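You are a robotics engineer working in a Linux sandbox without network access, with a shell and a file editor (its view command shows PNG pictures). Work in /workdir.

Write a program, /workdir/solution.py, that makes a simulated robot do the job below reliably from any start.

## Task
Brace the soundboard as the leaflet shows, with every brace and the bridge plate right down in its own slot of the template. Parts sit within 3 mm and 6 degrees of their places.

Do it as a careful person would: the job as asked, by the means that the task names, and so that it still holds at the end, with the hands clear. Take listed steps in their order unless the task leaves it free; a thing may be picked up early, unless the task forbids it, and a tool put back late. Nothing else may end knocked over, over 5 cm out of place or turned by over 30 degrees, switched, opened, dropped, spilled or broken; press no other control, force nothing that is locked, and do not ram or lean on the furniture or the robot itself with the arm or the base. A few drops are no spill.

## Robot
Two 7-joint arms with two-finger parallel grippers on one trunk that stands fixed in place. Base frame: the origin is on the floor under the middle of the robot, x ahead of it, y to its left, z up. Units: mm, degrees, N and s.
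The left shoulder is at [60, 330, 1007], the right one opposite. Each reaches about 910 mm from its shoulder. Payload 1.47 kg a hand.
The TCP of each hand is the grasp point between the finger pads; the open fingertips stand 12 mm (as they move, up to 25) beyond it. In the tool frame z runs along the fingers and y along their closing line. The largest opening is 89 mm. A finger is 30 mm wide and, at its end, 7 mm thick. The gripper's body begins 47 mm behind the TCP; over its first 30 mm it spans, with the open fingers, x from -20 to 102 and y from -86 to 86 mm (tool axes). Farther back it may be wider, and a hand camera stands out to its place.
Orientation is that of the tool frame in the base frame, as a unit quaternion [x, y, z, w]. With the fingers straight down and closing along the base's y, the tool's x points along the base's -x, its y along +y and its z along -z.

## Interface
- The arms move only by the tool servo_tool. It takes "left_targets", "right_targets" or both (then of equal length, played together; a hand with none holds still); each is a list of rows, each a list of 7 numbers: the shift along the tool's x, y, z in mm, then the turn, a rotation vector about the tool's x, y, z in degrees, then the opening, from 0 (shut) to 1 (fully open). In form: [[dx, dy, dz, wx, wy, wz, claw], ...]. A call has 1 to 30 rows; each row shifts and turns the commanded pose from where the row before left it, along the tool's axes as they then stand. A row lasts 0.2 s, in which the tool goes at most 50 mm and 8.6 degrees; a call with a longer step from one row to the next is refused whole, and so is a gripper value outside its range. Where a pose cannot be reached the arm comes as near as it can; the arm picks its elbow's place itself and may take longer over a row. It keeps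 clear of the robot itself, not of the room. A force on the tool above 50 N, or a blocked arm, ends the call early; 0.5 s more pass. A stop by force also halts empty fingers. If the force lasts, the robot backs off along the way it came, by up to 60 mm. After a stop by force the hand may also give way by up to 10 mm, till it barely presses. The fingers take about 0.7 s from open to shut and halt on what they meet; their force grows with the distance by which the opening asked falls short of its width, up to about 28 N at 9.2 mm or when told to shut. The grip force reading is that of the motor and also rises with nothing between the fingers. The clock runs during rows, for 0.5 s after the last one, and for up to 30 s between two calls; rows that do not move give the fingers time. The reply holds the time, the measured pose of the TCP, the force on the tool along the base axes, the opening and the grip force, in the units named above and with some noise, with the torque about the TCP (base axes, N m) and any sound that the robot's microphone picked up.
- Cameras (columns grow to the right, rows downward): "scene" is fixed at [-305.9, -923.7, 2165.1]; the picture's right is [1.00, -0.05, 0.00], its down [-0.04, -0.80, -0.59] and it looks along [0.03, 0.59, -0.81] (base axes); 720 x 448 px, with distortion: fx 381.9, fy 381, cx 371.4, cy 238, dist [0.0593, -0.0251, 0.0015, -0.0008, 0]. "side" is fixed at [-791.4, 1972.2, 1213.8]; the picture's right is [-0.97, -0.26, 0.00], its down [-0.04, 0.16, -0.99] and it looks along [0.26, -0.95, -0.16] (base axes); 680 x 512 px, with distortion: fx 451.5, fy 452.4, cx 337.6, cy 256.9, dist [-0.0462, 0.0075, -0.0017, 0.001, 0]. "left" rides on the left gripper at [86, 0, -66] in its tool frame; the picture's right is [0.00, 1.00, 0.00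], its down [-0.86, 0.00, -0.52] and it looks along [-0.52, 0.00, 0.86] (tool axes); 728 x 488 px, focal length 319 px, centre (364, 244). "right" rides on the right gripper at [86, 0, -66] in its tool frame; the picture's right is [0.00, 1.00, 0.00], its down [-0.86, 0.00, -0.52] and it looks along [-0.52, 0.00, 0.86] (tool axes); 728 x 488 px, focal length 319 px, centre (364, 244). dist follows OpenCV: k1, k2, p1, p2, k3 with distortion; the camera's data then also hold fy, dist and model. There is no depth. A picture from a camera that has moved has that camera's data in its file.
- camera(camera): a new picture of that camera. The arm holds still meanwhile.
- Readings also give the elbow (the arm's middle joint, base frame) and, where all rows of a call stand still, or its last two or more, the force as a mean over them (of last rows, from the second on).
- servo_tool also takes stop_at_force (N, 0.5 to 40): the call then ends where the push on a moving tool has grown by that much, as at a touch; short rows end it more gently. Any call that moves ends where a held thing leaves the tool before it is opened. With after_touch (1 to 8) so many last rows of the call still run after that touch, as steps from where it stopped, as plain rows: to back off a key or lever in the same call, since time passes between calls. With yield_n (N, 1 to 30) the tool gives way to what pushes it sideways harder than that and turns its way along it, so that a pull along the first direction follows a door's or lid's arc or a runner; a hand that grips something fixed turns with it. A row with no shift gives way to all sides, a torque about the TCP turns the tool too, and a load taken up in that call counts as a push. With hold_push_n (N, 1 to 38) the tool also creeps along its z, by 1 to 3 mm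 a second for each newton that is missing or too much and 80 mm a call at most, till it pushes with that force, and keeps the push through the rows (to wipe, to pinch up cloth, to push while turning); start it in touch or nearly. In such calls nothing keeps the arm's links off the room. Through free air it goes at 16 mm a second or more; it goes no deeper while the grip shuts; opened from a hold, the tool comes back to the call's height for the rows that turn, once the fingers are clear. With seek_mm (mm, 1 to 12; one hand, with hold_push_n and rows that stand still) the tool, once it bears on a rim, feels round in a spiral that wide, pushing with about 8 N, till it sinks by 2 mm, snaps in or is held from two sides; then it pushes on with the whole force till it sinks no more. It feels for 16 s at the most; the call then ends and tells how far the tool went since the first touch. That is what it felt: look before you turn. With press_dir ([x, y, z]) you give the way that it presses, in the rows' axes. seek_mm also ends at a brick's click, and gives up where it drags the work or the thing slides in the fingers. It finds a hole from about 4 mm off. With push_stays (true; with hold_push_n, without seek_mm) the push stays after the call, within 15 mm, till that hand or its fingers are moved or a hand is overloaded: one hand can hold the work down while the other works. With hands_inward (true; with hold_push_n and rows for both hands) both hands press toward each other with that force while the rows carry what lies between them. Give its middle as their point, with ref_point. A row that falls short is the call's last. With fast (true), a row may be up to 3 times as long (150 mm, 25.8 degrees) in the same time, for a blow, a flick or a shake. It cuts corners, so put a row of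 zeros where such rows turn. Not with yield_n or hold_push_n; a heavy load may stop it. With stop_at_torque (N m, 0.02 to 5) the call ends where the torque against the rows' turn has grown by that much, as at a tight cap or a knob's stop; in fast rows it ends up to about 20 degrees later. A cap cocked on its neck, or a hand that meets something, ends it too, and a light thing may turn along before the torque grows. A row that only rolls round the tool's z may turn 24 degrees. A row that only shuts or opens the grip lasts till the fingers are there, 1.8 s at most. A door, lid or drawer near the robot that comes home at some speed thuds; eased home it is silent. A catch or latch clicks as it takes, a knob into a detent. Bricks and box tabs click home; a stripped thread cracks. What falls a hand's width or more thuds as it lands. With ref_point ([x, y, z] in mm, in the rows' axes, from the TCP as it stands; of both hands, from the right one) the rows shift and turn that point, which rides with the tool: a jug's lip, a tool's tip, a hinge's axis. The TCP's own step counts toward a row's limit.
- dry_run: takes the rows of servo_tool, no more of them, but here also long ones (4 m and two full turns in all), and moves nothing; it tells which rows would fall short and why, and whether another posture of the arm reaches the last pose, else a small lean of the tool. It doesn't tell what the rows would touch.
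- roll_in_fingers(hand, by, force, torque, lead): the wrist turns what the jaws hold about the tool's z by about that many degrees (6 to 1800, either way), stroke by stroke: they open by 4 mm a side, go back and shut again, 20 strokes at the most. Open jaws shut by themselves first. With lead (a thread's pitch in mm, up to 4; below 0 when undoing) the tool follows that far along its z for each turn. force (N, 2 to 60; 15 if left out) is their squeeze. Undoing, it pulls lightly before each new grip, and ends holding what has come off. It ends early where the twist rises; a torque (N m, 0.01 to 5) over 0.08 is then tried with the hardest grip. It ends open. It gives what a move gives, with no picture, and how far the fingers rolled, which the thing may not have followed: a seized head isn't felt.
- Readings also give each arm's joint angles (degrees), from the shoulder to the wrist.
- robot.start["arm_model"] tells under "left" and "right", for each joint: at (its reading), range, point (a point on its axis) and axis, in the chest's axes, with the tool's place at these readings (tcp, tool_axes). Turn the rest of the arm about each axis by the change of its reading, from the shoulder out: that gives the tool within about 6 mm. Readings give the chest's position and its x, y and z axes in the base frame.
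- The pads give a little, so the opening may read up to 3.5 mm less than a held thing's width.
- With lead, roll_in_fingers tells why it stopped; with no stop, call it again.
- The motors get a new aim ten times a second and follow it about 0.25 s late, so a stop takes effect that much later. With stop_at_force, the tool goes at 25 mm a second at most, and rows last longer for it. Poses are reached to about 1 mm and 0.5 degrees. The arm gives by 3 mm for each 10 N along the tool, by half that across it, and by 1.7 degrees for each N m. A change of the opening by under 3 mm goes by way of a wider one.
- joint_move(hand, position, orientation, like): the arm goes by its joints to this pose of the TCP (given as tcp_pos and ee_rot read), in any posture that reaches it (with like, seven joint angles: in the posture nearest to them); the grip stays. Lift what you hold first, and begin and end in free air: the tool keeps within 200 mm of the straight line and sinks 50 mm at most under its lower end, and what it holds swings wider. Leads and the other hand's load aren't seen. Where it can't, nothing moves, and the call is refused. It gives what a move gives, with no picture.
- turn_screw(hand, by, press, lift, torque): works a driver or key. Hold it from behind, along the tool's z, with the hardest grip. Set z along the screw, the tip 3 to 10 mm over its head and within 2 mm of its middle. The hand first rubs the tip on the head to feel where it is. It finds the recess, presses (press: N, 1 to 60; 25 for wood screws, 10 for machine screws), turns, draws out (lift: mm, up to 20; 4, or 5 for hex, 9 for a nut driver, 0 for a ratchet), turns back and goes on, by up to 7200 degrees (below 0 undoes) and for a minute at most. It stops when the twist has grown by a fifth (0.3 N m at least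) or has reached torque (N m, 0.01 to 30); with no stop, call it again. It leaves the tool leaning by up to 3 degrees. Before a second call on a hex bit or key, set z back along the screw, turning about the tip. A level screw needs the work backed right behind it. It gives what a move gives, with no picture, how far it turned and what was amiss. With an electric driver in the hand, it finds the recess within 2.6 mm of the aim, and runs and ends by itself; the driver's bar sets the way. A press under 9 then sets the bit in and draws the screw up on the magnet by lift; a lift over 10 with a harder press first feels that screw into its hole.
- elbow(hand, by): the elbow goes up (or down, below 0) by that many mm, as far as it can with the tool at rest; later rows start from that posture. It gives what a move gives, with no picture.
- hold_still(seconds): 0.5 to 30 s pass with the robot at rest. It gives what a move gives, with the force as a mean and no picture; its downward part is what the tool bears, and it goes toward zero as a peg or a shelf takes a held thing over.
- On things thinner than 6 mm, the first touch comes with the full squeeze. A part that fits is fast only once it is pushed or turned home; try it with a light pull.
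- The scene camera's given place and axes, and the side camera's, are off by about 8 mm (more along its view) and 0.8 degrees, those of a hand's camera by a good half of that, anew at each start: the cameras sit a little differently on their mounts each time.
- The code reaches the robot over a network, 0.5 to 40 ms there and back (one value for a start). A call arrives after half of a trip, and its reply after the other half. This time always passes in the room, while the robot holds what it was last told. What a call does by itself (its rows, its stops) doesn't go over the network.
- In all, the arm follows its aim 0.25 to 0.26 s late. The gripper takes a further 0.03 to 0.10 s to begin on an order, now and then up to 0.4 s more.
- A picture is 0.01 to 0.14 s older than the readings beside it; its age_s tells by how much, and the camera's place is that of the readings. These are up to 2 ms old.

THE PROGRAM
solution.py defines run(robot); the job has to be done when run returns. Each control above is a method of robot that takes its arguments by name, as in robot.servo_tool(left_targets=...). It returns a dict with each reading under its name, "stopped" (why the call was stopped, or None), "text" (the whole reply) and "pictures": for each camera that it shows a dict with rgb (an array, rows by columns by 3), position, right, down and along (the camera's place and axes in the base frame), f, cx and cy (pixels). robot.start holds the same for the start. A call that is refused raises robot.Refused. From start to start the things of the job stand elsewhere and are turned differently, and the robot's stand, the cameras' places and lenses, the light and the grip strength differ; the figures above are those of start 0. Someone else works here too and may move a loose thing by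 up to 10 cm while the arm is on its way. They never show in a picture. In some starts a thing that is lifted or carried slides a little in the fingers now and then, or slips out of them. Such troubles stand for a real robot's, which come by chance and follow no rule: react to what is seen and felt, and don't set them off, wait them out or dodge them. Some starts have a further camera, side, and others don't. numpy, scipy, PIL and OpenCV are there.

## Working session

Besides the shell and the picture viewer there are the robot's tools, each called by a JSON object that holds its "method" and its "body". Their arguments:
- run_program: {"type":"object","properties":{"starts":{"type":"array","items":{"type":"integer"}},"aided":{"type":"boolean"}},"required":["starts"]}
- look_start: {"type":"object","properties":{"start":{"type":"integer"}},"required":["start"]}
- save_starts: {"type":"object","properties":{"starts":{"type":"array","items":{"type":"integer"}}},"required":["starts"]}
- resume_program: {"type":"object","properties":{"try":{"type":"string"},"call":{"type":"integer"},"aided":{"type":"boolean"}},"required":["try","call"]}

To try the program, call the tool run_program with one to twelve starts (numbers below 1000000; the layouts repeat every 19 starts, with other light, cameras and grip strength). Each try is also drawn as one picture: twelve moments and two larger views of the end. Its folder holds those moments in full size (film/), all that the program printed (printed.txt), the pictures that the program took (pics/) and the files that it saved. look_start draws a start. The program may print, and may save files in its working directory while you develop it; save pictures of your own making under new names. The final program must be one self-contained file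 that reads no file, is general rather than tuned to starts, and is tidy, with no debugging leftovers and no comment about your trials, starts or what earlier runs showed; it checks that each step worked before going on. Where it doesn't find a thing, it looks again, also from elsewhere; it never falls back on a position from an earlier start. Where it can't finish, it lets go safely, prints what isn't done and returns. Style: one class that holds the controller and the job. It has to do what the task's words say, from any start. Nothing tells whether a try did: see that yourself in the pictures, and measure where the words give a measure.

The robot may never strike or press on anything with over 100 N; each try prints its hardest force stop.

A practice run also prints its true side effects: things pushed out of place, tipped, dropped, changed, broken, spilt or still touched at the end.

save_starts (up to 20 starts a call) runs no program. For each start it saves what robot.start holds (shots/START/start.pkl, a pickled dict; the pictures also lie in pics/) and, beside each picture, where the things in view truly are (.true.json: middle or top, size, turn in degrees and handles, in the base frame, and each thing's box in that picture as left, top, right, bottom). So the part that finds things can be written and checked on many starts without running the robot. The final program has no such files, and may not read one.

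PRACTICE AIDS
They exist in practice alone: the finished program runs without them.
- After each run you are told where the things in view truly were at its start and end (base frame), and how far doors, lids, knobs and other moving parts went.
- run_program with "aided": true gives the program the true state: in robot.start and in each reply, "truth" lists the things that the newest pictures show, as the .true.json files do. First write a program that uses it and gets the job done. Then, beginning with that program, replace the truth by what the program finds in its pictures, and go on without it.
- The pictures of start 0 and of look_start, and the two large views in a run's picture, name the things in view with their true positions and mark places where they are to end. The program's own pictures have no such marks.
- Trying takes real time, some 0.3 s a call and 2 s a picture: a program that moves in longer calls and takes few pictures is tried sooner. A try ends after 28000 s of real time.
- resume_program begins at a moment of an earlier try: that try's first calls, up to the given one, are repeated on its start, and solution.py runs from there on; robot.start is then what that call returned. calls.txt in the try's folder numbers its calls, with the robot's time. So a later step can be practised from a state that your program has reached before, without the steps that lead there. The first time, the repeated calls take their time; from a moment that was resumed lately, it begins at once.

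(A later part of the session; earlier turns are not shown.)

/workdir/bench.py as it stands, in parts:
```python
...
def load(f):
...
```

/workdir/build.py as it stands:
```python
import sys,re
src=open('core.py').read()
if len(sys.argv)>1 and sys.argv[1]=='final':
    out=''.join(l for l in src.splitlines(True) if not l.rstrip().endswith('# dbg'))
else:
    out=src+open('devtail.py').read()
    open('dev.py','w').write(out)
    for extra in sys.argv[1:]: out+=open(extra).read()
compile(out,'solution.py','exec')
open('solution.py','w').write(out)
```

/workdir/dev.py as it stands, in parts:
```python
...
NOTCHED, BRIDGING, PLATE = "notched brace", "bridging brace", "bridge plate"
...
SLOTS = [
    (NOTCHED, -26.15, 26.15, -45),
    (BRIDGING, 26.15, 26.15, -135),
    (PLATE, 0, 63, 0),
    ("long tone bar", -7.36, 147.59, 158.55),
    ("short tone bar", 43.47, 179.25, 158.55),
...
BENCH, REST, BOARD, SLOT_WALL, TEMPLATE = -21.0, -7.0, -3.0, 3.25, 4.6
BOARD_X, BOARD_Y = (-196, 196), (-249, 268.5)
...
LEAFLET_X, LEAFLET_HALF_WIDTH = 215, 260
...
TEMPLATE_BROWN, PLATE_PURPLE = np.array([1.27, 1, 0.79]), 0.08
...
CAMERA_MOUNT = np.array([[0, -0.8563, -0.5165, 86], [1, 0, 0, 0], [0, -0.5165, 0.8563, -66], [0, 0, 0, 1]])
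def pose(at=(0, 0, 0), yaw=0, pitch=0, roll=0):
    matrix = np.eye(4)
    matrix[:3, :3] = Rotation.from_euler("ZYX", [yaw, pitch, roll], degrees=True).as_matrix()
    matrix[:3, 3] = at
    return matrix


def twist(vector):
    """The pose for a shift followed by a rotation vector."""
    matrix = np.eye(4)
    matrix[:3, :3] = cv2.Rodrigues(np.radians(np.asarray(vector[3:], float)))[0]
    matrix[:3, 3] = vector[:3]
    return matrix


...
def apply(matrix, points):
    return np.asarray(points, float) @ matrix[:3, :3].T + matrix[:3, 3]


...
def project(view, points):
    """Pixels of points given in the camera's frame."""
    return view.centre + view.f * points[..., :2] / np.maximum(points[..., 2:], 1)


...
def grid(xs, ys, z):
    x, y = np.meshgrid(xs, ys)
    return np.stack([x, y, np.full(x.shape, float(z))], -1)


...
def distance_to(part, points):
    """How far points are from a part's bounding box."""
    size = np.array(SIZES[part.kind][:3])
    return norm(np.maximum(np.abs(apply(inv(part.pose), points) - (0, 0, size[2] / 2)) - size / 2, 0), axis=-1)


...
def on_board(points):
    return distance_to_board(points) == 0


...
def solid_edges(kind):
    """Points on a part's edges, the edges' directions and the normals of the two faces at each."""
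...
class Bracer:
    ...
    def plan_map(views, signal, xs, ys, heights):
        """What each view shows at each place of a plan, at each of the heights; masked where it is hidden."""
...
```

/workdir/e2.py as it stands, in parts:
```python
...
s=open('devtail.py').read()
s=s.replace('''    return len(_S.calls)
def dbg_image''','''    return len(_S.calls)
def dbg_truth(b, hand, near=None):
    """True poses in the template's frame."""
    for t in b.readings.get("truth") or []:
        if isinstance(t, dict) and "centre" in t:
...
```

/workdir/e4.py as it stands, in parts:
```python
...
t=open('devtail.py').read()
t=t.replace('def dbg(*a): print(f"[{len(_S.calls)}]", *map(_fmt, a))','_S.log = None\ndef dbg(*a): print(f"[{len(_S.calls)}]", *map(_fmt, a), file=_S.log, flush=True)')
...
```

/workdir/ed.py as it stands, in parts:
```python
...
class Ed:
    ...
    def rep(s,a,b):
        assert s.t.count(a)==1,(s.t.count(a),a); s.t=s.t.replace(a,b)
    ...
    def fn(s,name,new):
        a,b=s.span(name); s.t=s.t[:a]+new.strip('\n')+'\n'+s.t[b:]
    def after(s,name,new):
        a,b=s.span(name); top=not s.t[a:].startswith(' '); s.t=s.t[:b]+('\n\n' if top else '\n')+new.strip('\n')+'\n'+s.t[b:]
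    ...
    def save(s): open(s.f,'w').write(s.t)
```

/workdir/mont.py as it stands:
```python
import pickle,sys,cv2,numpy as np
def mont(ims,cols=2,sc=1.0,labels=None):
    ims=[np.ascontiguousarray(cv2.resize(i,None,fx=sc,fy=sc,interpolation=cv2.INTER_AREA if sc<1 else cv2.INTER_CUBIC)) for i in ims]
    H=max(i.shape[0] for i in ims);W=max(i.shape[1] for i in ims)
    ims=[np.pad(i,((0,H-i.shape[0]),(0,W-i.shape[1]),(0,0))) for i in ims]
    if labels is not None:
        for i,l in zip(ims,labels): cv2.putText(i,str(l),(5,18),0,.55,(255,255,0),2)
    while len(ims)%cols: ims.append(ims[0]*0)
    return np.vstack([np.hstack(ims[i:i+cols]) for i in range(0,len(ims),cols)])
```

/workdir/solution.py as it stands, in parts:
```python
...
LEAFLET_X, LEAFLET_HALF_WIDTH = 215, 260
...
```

```bash
cd /workdir; cat lg2.sh; grep -n "DROPPED\|FOUND\|=====\|DRAG\|truth\|LOST\|NOT THERE\|FAILED" runs/024_start1035/log.txt | tail -60 | cut -c1-260
```

```text
#!/bin/bash
grep "DRAG\|DROPPED\|FOUND\|LOST\|FAILED\|NOT THERE\|ASTRAY\|REFUSED\|near?\|dry\|] plan.*\(75\.\|-3\.  \)" "$1/log.txt" | sed 's/\(GRASP FAILED [^]]*\] [0-9.]*\).*/\1/; s/  */ /g' | cut -c1-${2:-150}
1412:[1111]    truth stub brace [125.88  72.08   8.19] -25.00 0 [761.0, 777.0]
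1413:[1111]    truth stub brace [  63.95 -118.94    8.37] 90.00 0 [761.0, 777.0]
1414:[1111]    truth stub brace [-126.12   72.99    7.82] -155.00 0 [761.0, 777.0]
1415:[1111]    truth stub brace [  79.96 -147.93   13.44] 5.00 0 [766.0, 782.0]
1416:[1111] NOT FOUND stub brace (-80, -330)
1438:[1123]    truth stub brace [125.88  72.08   8.19] -25.00 0 [761.0, 777.0]
1439:[1123]    truth stub brace [  63.95 -118.94    8.37] 90.00 0 [761.0, 777.0]
1440:[1123]    truth stub brace [-126.12   72.99    7.82] -155.00 0 [761.0, 777.0]
1441:[1123]    truth stub brace [  79.96 -147.93   13.44] 5.00 0 [766.0, 782.0]
1442:[1123] NOT FOUND stub brace (80, -330)
1466:[1137]    truth stub brace [126.17  71.45   7.26] -25.00 0 [761.0, 777.0]
1467:[1137]    truth stub brace [  63.57 -119.35    7.37] 90.00 0 [761.0, 777.0]
1468:[1137]    truth stub brace [-125.83   73.24    7.44] -155.00 0 [761.0, 777.0]
1469:[1137]    truth stub brace [  79.48 -148.4    12.37] 5.00 0 [766.0, 782.0]
1470:[1137] NOT FOUND stub brace (-80, 350)
1493:[1150]    truth stub brace [126.17  71.45   7.26] -25.00 0 [761.0, 777.0]
1494:[1150]    truth stub brace [  63.57 -119.35    7.37] 90.00 0 [761.0, 777.0]
1495:[1150]    truth stub brace [-125.83   73.24    7.44] -155.00 0 [761.0, 777.0]
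1496:[1150]    truth stub brace [  79.48 -148.4    12.37] 5.00 0 [766.0, 782.0]
1497:[1150] NOT FOUND stub brace (80, 350)
1520:[1163]    truth stub brace [125.88  72.08   8.19] -25.00 0 [761.0, 777.0]
1521:[1163]    truth stub brace [  63.95 -118.94    8.37] 90.00 0 [761.0, 777.0]
1522:[1163]    truth stub brace [-126.12   72.99    7.82] -155.00 0 [761.0, 777.0]
1523:[1163]    truth stub brace [  79.96 -147.93   13.44] 5.00 0 [766.0, 782.0]
1524:[1163] NOT FOUND stub brace (-80, -170)
1546:[1175]    truth stub brace [125.88  72.08   8.19] -25.00 0 [761.0, 777.0]
1547:[1175]    truth stub brace [  63.95 -118.94    8.37] 90.00 0 [761.0, 777.0]
1548:[1175]    truth stub brace [-126.12   72.99    7.82] -155.00 0 [761.0, 777.0]
1549:[1175]    truth stub brace [  79.96 -147.93   13.44] 5.00 0 [766.0, 782.0]
1550:[1175] NOT FOUND stub brace (80, -170)
1574:[1189]    truth stub brace [126.17  71.45   7.26] -25.00 0 [761.0, 777.0]
1575:[1189]    truth stub brace [  63.57 -119.35    7.37] 90.00 0 [761.0, 777.0]
1576:[1189]    truth stub brace [-125.83   73.24    7.44] -155.00 0 [761.0, 777.0]
1577:[1189]    truth stub brace [  79.48 -148.4    12.37] 5.00 0 [766.0, 782.0]
1578:[1189] NOT FOUND stub brace (-80, 170)
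1600:[1201]    truth stub brace [126.17  71.45   7.26] -25.00 0 [761.0, 777.0]
1601:[1201]    truth stub brace [  63.57 -119.35    7.37] 90.00 0 [761.0, 777.0]
1602:[1201]    truth stub brace [-125.83   73.24    7.44] -155.00 0 [761.0, 777.0]
1603:[1201]    truth stub brace [  79.48 -148.4    12.37] 5.00 0 [766.0, 782.0]
1604:[1201] NOT FOUND stub brace (80, 170)
1628:[1215]    truth stub brace [125.88  72.08   8.19] -25.00 0 [761.0, 777.0]
1629:[1215]    truth stub brace [  63.95 -118.94    8.37] 90.00 0 [761.0, 777.0]
1630:[1215]    truth stub brace [-126.12   72.99    7.82] -155.00 0 [761.0, 777.0]
1631:[1215]    truth stub brace [  79.96 -147.93   13.44] 5.00 0 [766.0, 782.0]
1632:[1215] NOT FOUND stub brace (-80, -470)
1654:[1227]    truth stub brace [125.88  72.08   8.19] -25.00 0 [761.0, 777.0]
1655:[1227]    truth stub brace [  63.95 -118.94    8.37] 90.00 0 [761.0, 777.0]
1656:[1227]    truth stub brace [-126.12   72.99    7.82] -155.00 0 [761.0, 777.0]
1657:[1227]    truth stub brace [  79.96 -147.93   13.44] 5.00 0 [766.0, 782.0]
1658:[1227] NOT FOUND stub brace (80, -470)
1681:[1240]    truth stub brace [126.17  71.45   7.26] -25.00 0 [761.0, 777.0]
1682:[1240]    truth stub brace [  63.57 -119.35    7.37] 90.00 0 [761.0, 777.0]
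1683:[1240]    truth stub brace [-125.83   73.24    7.44] -155.00 0 [761.0, 777.0]
1684:[1240]    truth stub brace [  79.48 -148.4    12.37] 5.00 0 [766.0, 782.0]
1685:[1240] NOT FOUND stub brace (-80, 490)
1693:[1252]    truth stub brace [126.17  71.45   7.26] -25.00 0 [761.0, 777.0]
1694:[1252]    truth stub brace [  63.57 -119.35    7.37] 90.00 0 [761.0, 777.0]
1695:[1252]    truth stub brace [-125.83   73.24    7.44] -155.00 0 [761.0, 777.0]
1696:[1252]    truth stub brace [  79.48 -148.4    12.37] 5.00 0 [766.0, 782.0]
1697:[1252] NOT FOUND stub brace (80, 490)
```

View /workdir/runs/024_start1035/film.png

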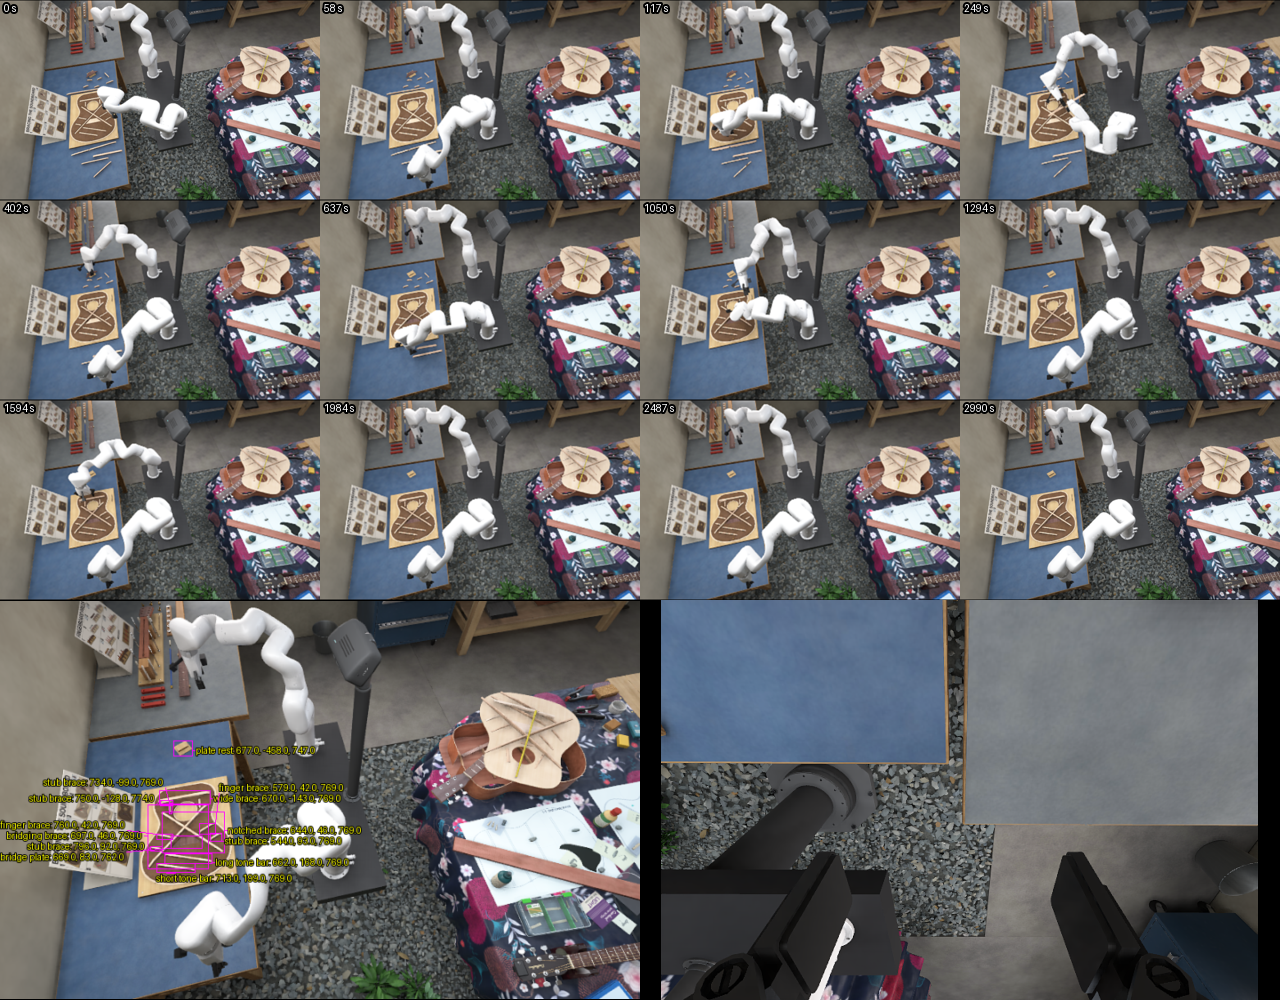

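```bash
cd /workdir; n=$(grep -n "DROPPED " runs/024_start1035/log.txt | tail -1 | cut -d: -f1); sed -n "$((n-8)),$((n+75))p" runs/024_start1035/log.txt | grep -v "move " | cut -c1-200; cat one2.py; cat harvest2.py; cat pics.py
```

```text
[645] fresh 645 [-0.02  0.    0.    0.    0.   -0.07] 1.00 48
[648] gripped 8.20 28.30 [-0.4, -0.4, -0.5] rel [ 0.19 -0.84  0.39 -0.18 -0.2  -0.23]
[649] DROPPED-RECOVERED after 1
[653] DROPPED stub brace 0.96 [-130.18   85.3    49.82 -155.16   -0.23    0.12]
[653] LOST [-130.18   85.3    49.82]
[666] match 0.60 92 55 26
[666]    guess 1.43 [-119.28   21.16    3.8    27.23    0.61   -0.11]
[666] match 0.55 153 44 144
[666] match 0.38 118 130 154
[666] match 0.38 161 113 154
[666] match 0.36 145 51 144
[666] match 0.34 10 8 38
[666] match 0.33 104 58 4
[666] match 0.33 96 101 134
[666] quality 1.43
[666]    truth stub brace [126.17  71.45   7.26] -25.00 0 [761.0, 777.0]
[666]    truth stub brace [  62.89 -330.36  -13.56] 15.00 0 [740.0, 756.0]
[666]    truth stub brace [-119.99   21.23   12.45] 27.00 0 [766.0, 782.0]
[666]    truth stub brace [  79.49 -147.4    12.37] 2.00 45 [765.0, 782.0]
[666] FOUND stub brace [-119.28   21.16    3.8    27.23    0.61   -0.11] centre [-119.21   21.21   11.8 ] [657, 660, 663, 666]
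[666] ===== stub brace
[666] plan stub brace left cost 96.02 from [-119.28   21.18    3.8    27.23    0.61    0.  ] to [-125.68   72.52    0.     24.83    0.      0.  ] grip [ -0.    -0.    30.87 180.     0.   180.  ]
[666] DRAG 0 stub brace left bearable 147.00 touch 5.00 slide 4.20 [-119.28   21.18    3.8    27.23    0.61    0.  ] to [-129.28   38.5     3.8    27.23    0.61    0.  ]
[684] match 0.85 90 82 26
[684]    guess 2.66 [-119.7    20.41    8.24   27.39   -0.45  -90.61]
[684] match 0.68 165 53 136
[684] match 0.47 60 123 88
[684] match 0.45 155 63 140
[684] match 0.38 100 83 170
[684] match 0.38 159 4 172
[684] match 0.36 171 44 112
[684] match 0.35 61 113 106
[684] quality 2.66
[684]    truth stub brace [126.17  71.45   7.26] -25.00 0 [761.0, 777.0]
[684]    truth stub brace [  62.89 -330.36  -13.56] 15.00 0 [740.0, 756.0]
[684]    truth stub brace [-122.97   27.23    8.45] 28.00 90 [766.0, 774.0]
[684]    truth stub brace [  79.49 -147.4    12.37] 2.00 45 [765.0, 782.0]
[684] FOUND stub brace [-119.7    20.41    8.24   27.39   -0.45  -90.61] centre [-123.38   27.51    8.15] [675, 678, 681, 684]
[684] ===== stub brace
[684] plan stub brace left cost 34.30 from [-119.7    20.41    8.15   27.39   -0.45  -90.  ] to [-149.95  -18.16   75.   -155.      0.    -45.  ] grip [ -17.5   -26.14    8.   -150.      0.     90.  ]
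[684] plan stub brace right cost 14.52 from [-149.95  -18.16   75.   -155.      0.    -45.  ] to [-125.68   72.52    0.   -155.17    0.      0.  ] grip [ 24.39  -0.    35.05 180.   -30.   180.  ]
[684] DRAG 1 stub brace left bearable 147.00 touch 0.00 slide 3.00 [-119.7    20.41    8.15   27.39   -0.45  -90.  ] to [-129.7    37.73    8.15   27.39   -0.45  -90.  ]
[701] match 0.85 90 82 32
[701]    guess 2.65 [-119.33   20.74    8.25   27.52   -0.73  -90.11]
[701] match 0.66 166 53 134
[701] match 0.45 155 64 140
[701] match 0.38 157 5 158
[701] match 0.38 100 83 170
[701] match 0.37 60 123 88
[701] match 0.34 10 8 38
[701] match 0.34 163 155 162
[701] quality 2.65
[701]    truth stub brace [126.17  71.45   7.26] -25.00 0 [761.0, 777.0]
[701]    truth stub brace [  62.89 -330.36  -13.56] 15.00 0 [740.0, 756.0]
[701]    truth stub brace [-122.97   27.23    8.45] 28.00 90 [766.0, 774.0]
import sys
from bench import *
from mont import mont
b,c,views,truth=load(sys.argv[1]); kind=c['kind']; L=SIZES[kind][0]; spot=c['spot']
xs, ys = (m + np.arange(-150 - L / 2, 150 + L / 2, 2) for m in spot[:2]); hs=np.arange(BENCH + 3, 44, 2.5)
m=b.matter(kind,views,xs,ys,hs)
ims=[]
for v in views[:3]:
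    im=np.uint8(np.clip(v.rgb,0,255)); im[v.match>0]=(im[v.match>0]*[1,.4,1]).astype(np.uint8); ims.append(im)
pl=cv2.resize(np.uint8(np.dstack([m.max(0)*255,m.max(0)*m.argmax(0)*10,m.max(0)*255])),(488,488))[::-1]; ims.append(np.pad(pl,((0,0),(0,240),(0,0))))
cv2.imwrite('v/a.png',mont(ims,2,0.8,[0,1,2,3])[...,::-1])
import sys,re,glob,pickle,numpy as np
from dev import *
num=lambda s:[float(x) for x in s.split()]
os.makedirs('cases2',exist_ok=True)
for d in sorted(sum((glob.glob(f'runs/{p}_*') for p in sys.argv[1:]),[])):
    start,calls=pickle.load(open(d+'/rec.pkl','rb')); mount={};tem={};gains={}; last=None
    for l in open(d+'/log.txt'):
        m=re.match(r'\[\d+\] calib (left|right) \[(.*?)\] rms \S+ \[(.*?)\]',l)
        if m: mount[m[1]]=CAMERA_MOUNT@twist(num(m[2])[:6]); p=num(m[3]); tem[m[1]]=pose(p[:3],*p[3:])
        m=re.match(r'\[\d+\] gains (left|right) \[(.*?)\]',l)
        if m: gains[m[1]]=np.float32(num(m[2]))
        m=re.match(r'\[(\d+)\] FOUND (.*?) \[(.*?)\] centre \[(.*?)\]',l) or re.match(r'\[(\d+)\] NOT FOUND (.*?) \[(.*?)\]',l)
        if m:
            n=int(m[1]); kind=m[2]; spot=np.array(num(m[3])[:3])
            if last is not None and norm(last-spot)<4: continue
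            last=spot
            idx=[i for i in range(n) if calls[i][0]=='camera'][-4:]
            shots=[(*calls[i][:2],{**calls[i-1][2],**calls[i][2]}) for i in idx]; h=shots[0][1]['camera']
            th={tuple(t['centre']):t for s in shots for t in s[2].get('truth') or [] if t['name'] in SIZES}
            parts=[]
            for t in th.values():
                k=t['name']; c=apply(inv(tem[h]),t['centre']); parts.append((k,pose(c-(0,0,SIZES[k][2]/2),t['yaw']+90*(k==PLATE)),norm(c[:2]-spot[:2])))
            own=min([p for p in parts if p[0]==kind],key=lambda p:p[2],default=None)
            if own is None: continue
            pickle.dump(dict(kind=kind,spot=spot+(15,-15,0),template=dict(tem),mount=dict(mount),gains=dict(gains),loose=[],placed=[p[:2] for p in parts if p is not own],run=d,shots=shots,n=n),open(f"cases2/{d.split('/')[-1]}_{n:04d}.pkl",'wb'))
import sys,pickle,cv2
from mont import *
d=sys.argv[1]; start,calls=pickle.load(open(d+'/rec.pkl','rb'))
ns=[int(a) for a in sys.argv[2].split(',')]
ims=[cv2.imdecode(list(calls[n-1][2]['pictures'].values())[0]['rgb'],1) for n in ns]
cv2.imwrite('v/a.png',mont(ims,int(sys.argv[3]) if len(sys.argv)>3 else 2,float(sys.argv[4]) if len(sys.argv)>4 else 1.,ns)[...,::-1])
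```

```bash
cd /workdir; bash lg2.sh runs/024_start1035 170 | tail -42
```

```text
[666] FOUND stub brace [-119.28 21.16 3.8 27.23 0.61 -0.11] centre [-119.21 21.21 11.8 ] [657, 660, 663, 666]
[666] DRAG 0 stub brace left bearable 147.00 touch 5.00 slide 4.20 [-119.28 21.18 3.8 27.23 0.61 0. ] to [-129.28 38.5 3.8 27.23 0.61 0. ]
[684] FOUND stub brace [-119.7 20.41 8.24 27.39 -0.45 -90.61] centre [-123.38 27.51 8.15] [675, 678, 681, 684]
[684] plan stub brace left cost 34.30 from [-119.7 20.41 8.15 27.39 -0.45 -90. ] to [-149.95 -18.16 75. -155. 0. -45. ] grip [ -17.5 -26.14 8. -150. 0. 90. ]
[684] plan stub brace right cost 14.52 from [-149.95 -18.16 75. -155. 0. -45. ] to [-125.68 72.52 0. -155.17 0. 0. ] grip [ 24.39 -0. 35.05 180. -30. 180. ]
[684] DRAG 1 stub brace left bearable 147.00 touch 0.00 slide 3.00 [-119.7 20.41 8.15 27.39 -0.45 -90. ] to [-129.7 37.73 8.15 27.39 -0.45 -90. ]
[701] FOUND stub brace [-119.33 20.74 8.25 27.52 -0.73 -90.11] centre [-123.03 27.84 8.23] [692, 695, 698, 701]
[732] plan stub brace left cost 34.66 from [-119.33 20.74 8.23 27.52 -0.73 -90. ] to [-149.95 -18.16 75. -155. 0. -45. ] grip [ -17.5 -26.14 8. -150. 0. 90. ]
[732] plan stub brace right cost 14.52 from [-149.95 -18.16 75. -155. 0. -45. ] to [-125.68 72.52 0. -155.17 0. 0. ] grip [ 24.39 -0. 35.05 180. -30. 180. ]
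[732] NO DRAG 147.00 3.00 2
[766] DROPPED-PLACED after 3
[788] DROPPED-PLACED after 1
[827] NOT FOUND stub brace (-80, 0)
[840] NOT FOUND stub brace (80, 0)
[853] NOT FOUND stub brace (-80, -330)
[865] NOT FOUND stub brace (80, -330)
[878] NOT FOUND stub brace (-80, 350)
[891] NOT FOUND stub brace (80, 350)
[905] NOT FOUND stub brace (-80, -170)
[917] FOUND stub brace [226.14 -76.26 4.05 92.99 -4.49 -42.68] centre [220.75 -77.01 9.91] [908, 911, 914, 917]
[957] NOT FOUND stub brace (-80, 0)
[969] NOT FOUND stub brace (80, 0)
[982] NOT FOUND stub brace (-80, -330)
[995] NOT FOUND stub brace (80, -330)
[1008] NOT FOUND stub brace (-80, 350)
[1020] NOT FOUND stub brace (80, 350)
[1033] NOT FOUND stub brace (-80, -170)
[1046] FOUND stub brace [226.38 -79. 3.8 92.29 -3.25 -42.95] centre [220.94 -79.55 9.64] [1037, 1040, 1043, 1046]
[1086] NOT FOUND stub brace (-80, 0)
[1098] NOT FOUND stub brace (80, 0)
[1111] NOT FOUND stub brace (-80, -330)
[1123] NOT FOUND stub brace (80, -330)
[1137] NOT FOUND stub brace (-80, 350)
[1150] NOT FOUND stub brace (80, 350)
[1163] NOT FOUND stub brace (-80, -170)
[1175] NOT FOUND stub brace (80, -170)
[1189] NOT FOUND stub brace (-80, 170)
[1201] NOT FOUND stub brace (80, 170)
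[1215] NOT FOUND stub brace (-80, -470)
[1227] NOT FOUND stub brace (80, -470)
[1240] NOT FOUND stub brace (-80, 490)
[1252] NOT FOUND stub brace (80, 490)
```

```bash
cd /workdir; bash lg2.sh runs/024_start1035 170 | head -n -42 | tail -16; grep -n "^\[840\]\|^\[1175\]" runs/024_start1035/log.txt | cut -c1-160; python3 pics.py runs/024_start1035 831,834,837,840 2 0.9
```

```text
[522] FOUND wide brace [ -64.75 164.52 21.75 175.77 4.03 -102.77] centre [-65.2 156.73 19.99] [513, 516, 519, 522]
[522] plan wide brace left cost 5.44 from [-64.61 164.71 19.99 175.77 4.03 -90. ] to [-149.95 -18.16 75. 180. 0. -45. ] grip [-45. -19.49 8. 180. 0. 90. ]
[522] plan wide brace right cost 2.52 from [-149.95 -18.16 75. 180. 0. -45. ] to [ 0. -163.16 0. 180. 0. 0. ] grip [ 21. -0. 31.04 180. 0. 180. ]
[553] DROPPED-PLACED after 1
[553] plan stub brace right cost 0.50 from [ 26.46 -399.02 -21. -5.05 0. 0. ] to [-162. -35. -3. -55. 0. 0.] grip [ 0. 0. 30.87 0. 0. 180. ]
[561] DROPPED-RECOVERED after 1
[562] ASTRAY [ 21.76 138.11 1.98 -0.09 0.27 -5.85] ['right hand out of reach, approached as far as the arm can: row 14 (row 14: the arm is stretched; short by 11.0 mm and
[565] DROPPED stub brace 0.96 [ 78.44 -137.97 49.5 -15.96 -0.36 0.01]
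[565] LOST [ 78.44 -137.97 49.5 ]
[577] NOT FOUND stub brace [ 78.44 -137.97 49.5 ]
[603] plan stub brace right cost 0.66 from [ -40.86 -304.8 -21. -168.71 0. 0. ] to [-162. -35. -3. 125. 0. 0.] grip [ -0. -0. 30.87 180. 0. 180. ]
[618] plan stub brace left cost 9.90 from [-162. -35. -3. 125. 0. 0.] to [125.68 72.52 0. 155.17 0. 0. ] grip [ 2.88 -0. 34.83 180. -24. 180. ]
[640] DROPPED-PLACED after 2
[649] DROPPED-RECOVERED after 1
[653] DROPPED stub brace 0.96 [-130.18 85.3 49.82 -155.16 -0.23 0.12]
[653] LOST [-130.18 85.3 49.82]
916:[840] match 0.62 150 127 102
917:[840]    guess 0.24 [219.51  74.16  -6.25 105.18 -26.75  71.9 ]
918:[840] match 0.61 150 72 80
919:[840]    guess 0.21 [208.22 -34.83  19.32  89.62   0.69 -46.08]
920:[840] match 0.58 150 83 100
921:[840]    guess 0.20 [208.23  -6.17  19.11  91.11  -0.85 -46.19]
922:[840] match 0.51 150 61 114
923:[840]    guess 0.33 [ 201.7   -58.57   33.65  116.09  -35.17 -166.98]
924:[840] match 0.51 151 137 72
925:[840]    guess 0.18 [213.78  96.54  13.19  84.73   4.69 135.27]
926:[840] match 0.49 150 94 66
927:[840]    guess 0.17 [214.73  11.36  12.69  90.78  -0.34 142.49]
928:[840] match 0.43 92 98 154
929:[840]    guess 0.21 [ 88.78  23.52  12.57 155.13   0.54 -47.37]
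930:[840] match 0.43 14 54 46
931:[840]    guess 0.04 [-66.34 -68.78  17.6   45.39  -1.14   8.52]
932:[840] quality 0.70
933:[840]    truth stub brace [126.17  71.45   7.26] -25.00 0 [761.0, 777.0]
934:[840]    truth stub brace [  63.57 -119.35    7.37] 90.00 0 [761.0, 777.0]
935:[840]    truth stub brace [-125.83   73.24    7.44] -155.00 0 [761.0, 777.0]
936:[840]    truth stub brace [  79.48 -148.4    12.37] 5.00 0 [766.0, 782.0]
937:[840] NOT FOUND stub brace (80, 0)
1529:[1175] match 0.71 89 93 170
1530:[1175]    guess 0.08 [  83.17 -157.75   25.31  178.28   -4.57 -140.67]
1531:[1175] match 0.69 151 131 80
1532:[1175]    guess 0.37 [225.25 -69.92   4.81  94.37  -7.7  -40.33]
1533:[1175] match 0.63 151 73 96
1534:[1175]    guess 0.38 [ 228.02 -204.45    2.97   91.93   -1.91  -43.23]
1535:[1175] match 0.55 39 91 10
1536:[1175]    guess 0.28 [ -17.91 -159.46   12.97   -0.22   -0.72   38.68]
1537:[1175] match 0.55 24 91 170
1538:[1175]    guess 0.00 [ -45.44 -162.45    3.71  175.95  -12.61   -6.8 ]
1539:[1175] match 0.55 56 91 170
1540:[1175]    guess 0.28 [  17.45 -159.44   13.02  179.71   -0.1   -39.41]
1541:[1175] match 0.49 79 94 24
1542:[1175]    guess 0.05 [  58.96 -154.73   13.34   22.18   27.17    5.23]
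1543:[1175] match 0.47 13 91 178
1544:[1175]    guess 0.04 [ -71.54 -156.42   26.88  178.74   -0.64 -137.75]
1545:[1175] quality 0.70
1546:[1175]    truth stub brace [125.88  72.08   8.19] -25.00 0 [761.0, 777.0]
1547:[1175]    truth stub brace [  63.95 -118.94    8.37] 90.00 0 [761.0, 777.0]
1548:[1175]    truth stub brace [-126.12   72.99    7.82] -155.00 0 [761.0, 777.0]
1549:[1175]    truth stub brace [  79.96 -147.93   13.44] 5.00 0 [766.0, 782.0]
1550:[1175] NOT FOUND stub brace (80, -170)
```

View /workdir/v/a.png

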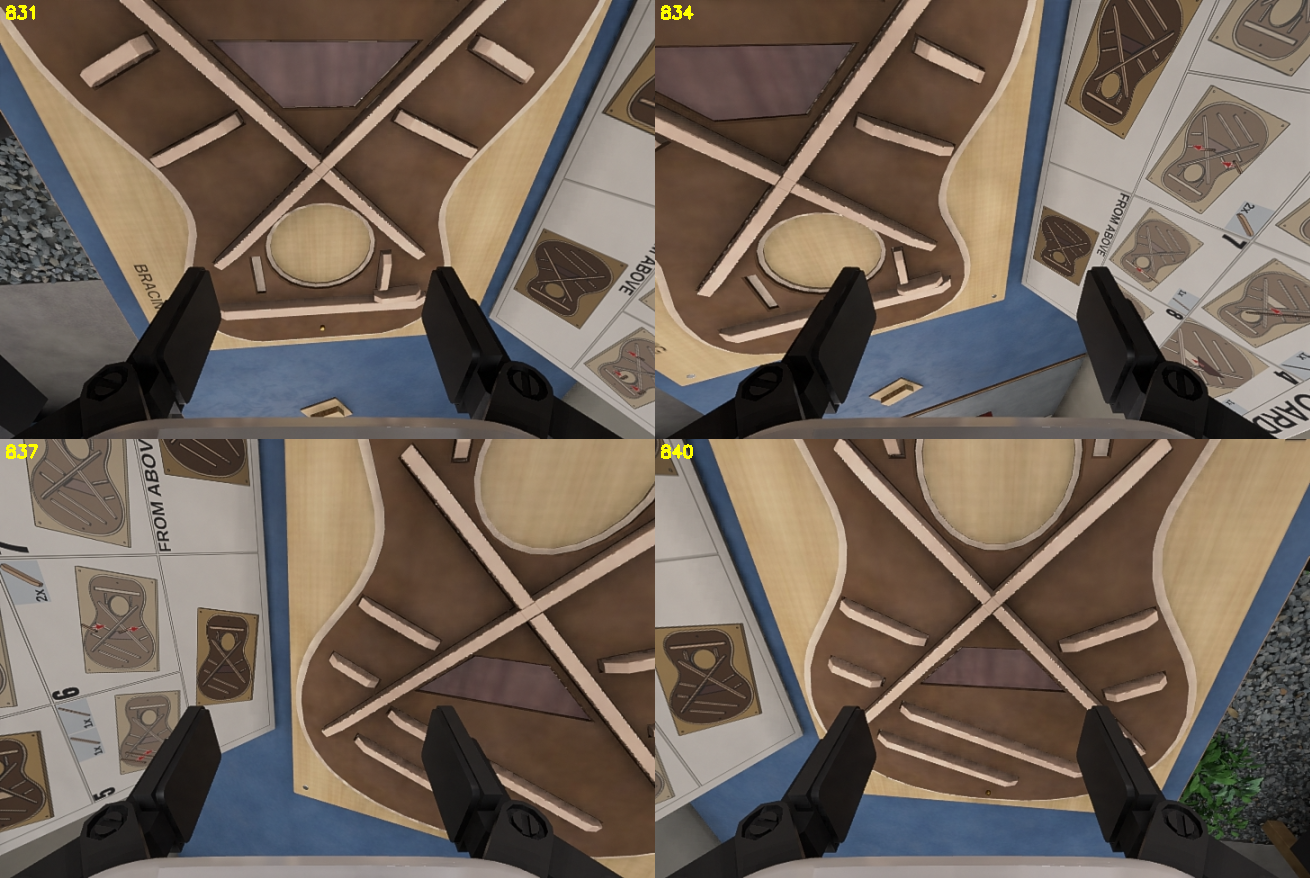

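```bash
cd /workdir; cat bench.py; cat one.py; cat ed.py; tail -3 b0.txt b1.txt; ls cases | wc -l; ls cases2 | wc -l; ls fits | wc -l
```

```text
import sys,glob,pickle,io,contextlib,cv2,numpy as np,time
import dev; from dev import *
dev.dbg_image=lambda *a:None
def load(f):
    c=pickle.load(open(f,'rb')); b=Bracer.__new__(Bracer); b.template,b.mount=c['template'],c['mount']
    b.gains=c.get('gains') or {**pickle.load(open('gains0.pkl','rb')),**pickle.load(open('gains1.pkl','rb'))}[c['run'].split('_')[1]]
    b.loose=[Record(kind=k,pose=p) for k,p in c['loose']]; b.placed=[Record(kind=k,pose=p) for k,p in c['placed']]
    views=[];truth={}
    for n,k,r in c['shots']:
        b.readings=r; h=k['camera']; p=r['pictures'][h]; views.append(b.view_of(h,{**p,'rgb':cv2.imdecode(p['rgb'],1)}))
        for t in r.get('truth') or []:
            if t['name']==c['kind']: truth[tuple(t['centre'])]=(apply(inv(b.template[h]),t['centre']),t['tilt'])
    known=[apply(p.pose,(0,0,SIZES[p.kind][2]/2)) for p in b.loose+b.placed if p.kind==c['kind']]
    truth=[t for t in truth.values() if all(norm(t[0]-k)>4 for k in known)]
    return b,c,views,truth
if __name__=='__main__':
  fs=sorted(glob.glob('cases*/*.pkl'))
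  for f in fs[int(sys.argv[1])::int(sys.argv[2])]:
    b,c,views,truth=load(f); kind=c['kind']; L=SIZES[kind][0]; t0=time.time()
    with contextlib.redirect_stdout(io.StringIO()): at=b.locate(kind,views,c['spot'])
    d=min([norm(t[0][:2]-np.array(c['spot'])[:2]) for t in truth],default=999)
    if at is None: print(f[:-4],'none','MISS'*int(d<130),f'{time.time()-t0:.0f}s',flush=True); continue
    err,tilt=min([(norm(apply(at,(0,0,SIZES[kind][2]/2))-t[0]),abs(np.degrees(np.arccos(at[2,2]))-t[1])) for t in truth],default=(99,99))
    print(f[:-4],'ok' if err<3.6 and tilt<25 else 'WRONG',f'{err:.1f} {tilt:.0f} {time.time()-t0:.0f}s',flush=True)
import sys
from bench import *
b,c,views,truth=load(sys.argv[1]); print(c['kind'],truth,[(k,P(p)[:4]) for k,p in c['placed'] if norm(p[:2,3]-c['spot'][:2])<80])
b.locate(c['kind'],views,c['spot'])
import re,sys
class Ed:
    def __init__(s,f='core.py'): s.f=f; s.t=open(f).read()
    def rep(s,a,b):
        assert s.t.count(a)==1,(s.t.count(a),a); s.t=s.t.replace(a,b)
    def span(s,name):
        m=re.search(r'^( *)(@[^\n]*\n *)?def '+name+r'\(',s.t,re.M); assert m,name
        ind=len(m.group(1)); rest=s.t[m.end():]
        e=re.search(r'\n\n+(?= {0,%d}\S)'%ind,rest); return m.start(),(m.end()+e.start()+1 if e else len(s.t))
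    def fn(s,name,new):
        a,b=s.span(name); s.t=s.t[:a]+new.strip('\n')+'\n'+s.t[b:]
    def after(s,name,new):
        a,b=s.span(name); top=not s.t[a:].startswith(' '); s.t=s.t[:b]+('\n\n' if top else '\n')+new.strip('\n')+'\n'+s.t[b:]
    def drop(s,name):
        a,b=s.span(name); s.t=s.t[:a]+s.t[b:].lstrip('\n')
    def save(s): open(s.f,'w').write(s.t)
112
202
112tail: option used in invalid context -- 3
```

```bash
cd /workdir; cp b0.txt old_b0.txt; cp b1.txt old_b1.txt; cat b0.txt b1.txt | grep -v " ok " | cut -c1-80
# add the failing searches as cases
python3 - <<'E'
import re,pickle,numpy as np
from dev import *
num=lambda s:[float(x) for x in s.split()]
d='runs/024_start1035'
start,calls=pickle.load(open(d+'/rec.pkl','rb')); mount={};tem={};gains={}
for l in open(d+'/log.txt'):
    m=re.match(r'\[\d+\] calib (left|right) \[(.*?)\] rms \S+ \[(.*?)\]',l)
    if m: mount[m[1]]=CAMERA_MOUNT@twist(num(m[2])[:6]); p=num(m[3]); tem[m[1]]=pose(p[:3],*p[3:])
    m=re.match(r'\[\d+\] gains (left|right) \[(.*?)\]',l)
    if m: gains[m[1]]=np.float32(num(m[2]))
for n,spot,skip in ((577,(78,-138),(8,9,10,11)),(917,(-80,-170),(11,)),(1175,(80,-170),(11,)),(840,(80,0),(11,))):
    idx=[i for i in range(n) if calls[i][0]=='camera'][-4:]
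    shots=[(*calls[i][:2],{**calls[i-1][2],**calls[i][2]}) for i in idx]
    placed=[(k,pose((x,y,0),yaw)) for i,(k,x,y,yaw) in enumerate(SLOTS) if i not in skip]
    pickle.dump(dict(kind='stub brace',spot=np.array([*spot,0.]),template=dict(tem),mount=dict(mount),gains=dict(gains),loose=[],placed=placed,run=d,shots=shots,n=n),open(f"cases2/024_start1035_{n:04d}.pkl",'wb'))
E
python3 - <<'E'
from ed import Ed
e=Ed()
e.fn('matter','''
    def matter(self, kind, views, xs, ys, heights):
        """For each height and place of a plan, how well the views agree on a part's colour that no known part explains."""
        for view in views:
            tones = self.plan_map([view], "tone", np.arange(*BOARD_X, 8), np.arange(*BOARD_Y, 8), [0]).compressed()
            ground = np.median(tones) if len(tones) > 200 else 0
            own = view.purple > PLATE_PURPLE if kind == PLATE else (view.pale > 0.52) & (view.tone > ground + 0.045)
            view.match = (own & (view.wood > 0.45)).astype(np.float32)
            view.unknown = np.ones_like(view.match)
            for part in self.loose + self.placed:
                corners = apply(inv(view.camera) @ part.pose, solid_edges(part.kind)[0])
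                if PLATE not in (kind, part.kind) and corners[:, 2].min() > 25:
                    cv2.fillConvexPoly(view.unknown, cv2.convexHull(np.int32(project(view, corners).round())), 0)
            view.unknown = cv2.erode(view.unknown, np.ones((3, 3)))
        layers = []
        for height in heights:
            places = grid(xs, ys, height)
            votes, unknown = (self.plan_map(views, signal, xs, ys, [height]) for signal in ("match", "unknown"))
            free = ~on_board(places) | (height > (BOARD if kind == PLATE else TEMPLATE))
            free &= ~at_leaflet(places)
            for part in self.loose + self.placed:
                free &= distance_to(part, places) > 3
            agreed = votes.min(0) * np.minimum(1.5 * unknown.mean(0), 1) * np.clip((votes.count(0) - 1) / 2, 0, 1)
            layers.append(agreed.filled(0) * free)
        return np.float32(layers)
''')
e.after('on_board','''
def at_leaflet(points):
    return (points[..., 0] > BOARD_X[1]) & (np.abs(points[..., 1]) < LEAFLET_HALF_WIDTH)
''')
e.rep('''        possible = lowest > (BOARD if on_board(axis[0]) else BENCH) - 3 and not taken
''','''        possible = lowest > (BOARD if on_board(axis[0]) else BENCH) - 3 and not (taken or at_leaflet(axis[0]))
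''')
e.save()
E
python3 build.py; for n in 0577 0917 1175 0840; do python3 one.py cases2/024_start1035_$n.pkl 2>&1 | cut -c1-170; done
```

```text
cases/009_start11_559 none MISS 2s
cases/009_start11_608 none MISS 8s
cases/012_start1001_126 none  47s
cases/012_start1001_151 none  64s
cases/012_start1001_177 none  57s
cases/017_start1016_185 none  65s
cases/017_start1019_346 none  29s
cases/017_start1019_370 none  28s
cases/017_start1019_395 none  38s
cases2/022_start1008_0396 WRONG 0.5 180 5s
cases2/022_start1008_0459 WRONG 0.5 179 4s
cases2/022_start1018_0302 WRONG 0.4 179 5s
cases2/022_start1018_0451 none MISS 55s
cases2/023_start1026_0252 none MISS 47s
cases2/023_start1026_0689 none MISS 44s
cases/012_start1001_138 none  43s
cases/012_start1001_164 none  70s
cases/012_start1001_190 none  67s
cases/017_start1016_173 none  51s
cases/017_start1019_334 none MISS 29s
cases/017_start1019_358 none  32s
cases/017_start1019_383 none  40s
cases2/022_start1008_0323 WRONG 1.0 178 17s
cases2/022_start1008_0419 WRONG 1.0 178 5s
cases2/022_start1008_0476 WRONG 0.6 179 5s
cases2/022_start1014_0262 none MISS 8s
cases2/022_start1018_0431 none MISS 51s
cases2/023_start1026_0711 none MISS 42s
stub brace [(array([ -40.96, -305.01,  -12.52]), 0), (array([  64.05, -329.98,  -12.34]), 0), (array([ -71.92, -398.02,  -12.43]), 0), (array([  79.95, -146.93,   13.43])
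[0] match 0.83 89 83 6
[0]    guess 1.46 [  79.38 -142.05    7.45    2.21    0.13   39.75]
[0] match 0.60 19 94 88
[0] match 0.52 80 91 88
[0] match 0.43 116 79 92
[0] match 0.40 115 69 74
[0] match 0.39 18 104 100
[0] match 0.36 115 89 100
[0] match 0.36 105 131 88
[0] quality 1.46
stub brace [(array([  79.95, -147.93,   13.43]), 0)] []
[0] match 0.60 98 111 90
[0]    guess 0.14 [ -63.19 -127.09    8.23   92.15    5.72   67.09]
[0] match 0.54 162 97 178
[0]    guess 1.81 [  80.58 -148.17    4.63 -174.9     0.45   -0.49]
[0] match 0.42 172 98 10
[0] match 0.33 67 89 72
[0] match 0.31 66 100 108
[0] match 0.31 97 121 100
[0] match 0.31 89 59 164
[0] match 0.30 159 58 10
[0] quality 1.81
stub brace [(array([  79.95, -147.93,   13.43]), 0)] [('stub brace', array([  64.05, -119.1 ,    0.  ,   90.  ]))]
[0] match 0.66 88 98 6
[0]    guess 2.13 [  80.67 -147.96    4.71    5.39   -0.57    1.2 ]
[0] match 0.49 18 112 90
[0] match 0.43 114 105 88
[0] match 0.37 12 58 164
[0] match 0.36 112 115 110
[0] match 0.36 109 126 114
[0] match 0.34 115 95 88
[0] match 0.31 34 57 170
[0] quality 2.13
stub brace [(array([  79.48, -148.4 ,   12.38]), 0)] [('bridging brace', array([  26.15,   26.15,    0.  , -135.  ])), ('finger brace', array([ 90.6 ,  21.47,   0.  , 155
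[0] match 0.44 136 135 86
[0]    guess 0.11 [179.47  94.19   8.97  80.48  -6.14 138.79]
[0] match 0.39 105 72 74
[0]    guess 0.00 [107.95 -28.38  10.17  72.72   8.07 139.2 ]
[0] match 0.36 104 62 90
[0]    guess 0.02 [118.24 -50.78   2.88  92.59   1.8  -36.48]
[0] match 0.33 134 125 78
[0]    guess 0.08 [174.2   80.58   0.56  73.14   0.8   87.15]
[0] match 0.33 107 49 114
[0]    guess 0.06 [116.88 -79.81   0.09 109.29  -0.09  90.84]
[0] match 0.31 21 42 58
[0]    guess 0.01 [-56.94 -96.05   9.67  64.23 -19.15 160.96]
[0] match 0.29 17 29 92
[0]    guess 0.04 [ -58.46 -115.94   24.4    88.99   -3.    168.53]
[0] match 0.23 137 145 92
[0]    guess 0.06 [192.74 119.4   -2.88  93.58  -9.21 -40.98]
[0] quality 0.70
```

```bash
cd /workdir; python3 - <<'E'
from ed import Ed
e=Ed()
e.fn('at_leaflet','''
def at_leaflet(points):
    x, y, z = np.moveaxis(points, -1, 0)
    return (x > np.where(z < BOARD, LEAFLET_X, BOARD_X[1])) & (np.abs(y) < LEAFLET_HALF_WIDTH)
''')
e.save()
E
python3 build.py; mkdir -p /tmp/bn; (OMP_NUM_THREADS=1 nohup python3 bench.py 0 2 > b0.txt 2>&1 &); (OMP_NUM_THREADS=1 nohup python3 bench.py 1 2 > b1.txt 2>&1 &) ; sleep 8
python3 build.py final; awk 'length>120 {print FILENAME": "FNR": "length}' solution.py; grep -n "dbg\|traceback\|P(" solution.py; python3 - <<'E'
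import ast,re
src=open('/workdir/solution.py').read(); t=ast.parse(src)
names=[]
for n in ast.walk(t):
    if isinstance(n,(ast.FunctionDef,ast.ClassDef)): names.append(n.name)
for n in t.body:
    if isinstance(n,ast.Assign):
        for x in ast.walk(n.targets[0]):
            if isinstance(x,ast.Name): names.append(x.id)
    if isinstance(n,(ast.Import,ast.ImportFrom)): names+= [(a.asname or a.name) for a in n.names]
print([n for n in names if len(re.findall(r'\b'+n+r'\b',src))<2])
# unused locals
for f in ast.walk(t):
    if isinstance(f,ast.FunctionDef):
        st={x.id for x in ast.walk(f) if isinstance(x,ast.Name) and isinstance(x.ctx,ast.Store)}|{a.arg for a in f.args.args}
        ld={x.id for x in ast.walk(f) if isinstance(x,ast.Name) and isinstance(x.ctx,ast.Load)}
        if st-ld-{'_','self'}: print(f.name,st-ld-{'_','self'})
E
wc solution.py
```

```text
solution.py: 493: 122
solution.py: 498: 122
solution.py: 552: 124
solution.py: 602: 124
solution.py: 719: 123
solution.py: 787: 123
solution.py: 884: 123
solution.py: 903: 126
solution.py: 941: 121
['__init__']
outline_edges {'up'}
slot_edges {'up'}
find_template {'score'}
survey {'width'}
 1347  8862 70778 solution.py
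```

```bash
cd /workdir; for n in 493 498 552 602 719 787 884 903 941; do sed -n "${n}p" solution.py; done
```

```text
            lean = untwist(inv(start) @ pose(yaw=-swing) @ target if level else target @ pose(yaw=swing) @ inv(start))[3:]
                there = pose(yaw=share * swing) @ start @ leaning if level else leaning @ start @ pose(yaw=-share * swing)
        self.readings.update(self.robot.servo_tool(**{hand + "_targets": [[0, 0, 0, 0, 0, 0, opening / FULL_OPENING]] * 2}))
            for sections in ([(half, tip), (half + 8, tip), (half + 15, tip - 18), (half + 16, tip - 45), (half, tip - 45)],
        return fit_edges(cues_for(kind, at), at, views, np.r_[reach * ~vertical, 3 * vertical], (reach, reach / 2, 1.5, 1))
        """For each height and place of a plan, how well the views agree on a part's colour that no known part explains."""
                and np.abs(ends[:, 1]).max() < 2 and -3.5 < ends[:, 2].min() and ends[:, 2].max() < (4.2 if flat else 1.8))
            tool = frame @ edge @ pose(roll=-roll) @ inv(edge) @ pose((offset, 0, 0), heading) @ tips_at(lowest, tilt, across)
                    jobs.append(Record(part=part, hand=hand, grip=grip, width=width, depth=depth, goal=goal, cost=total))
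```

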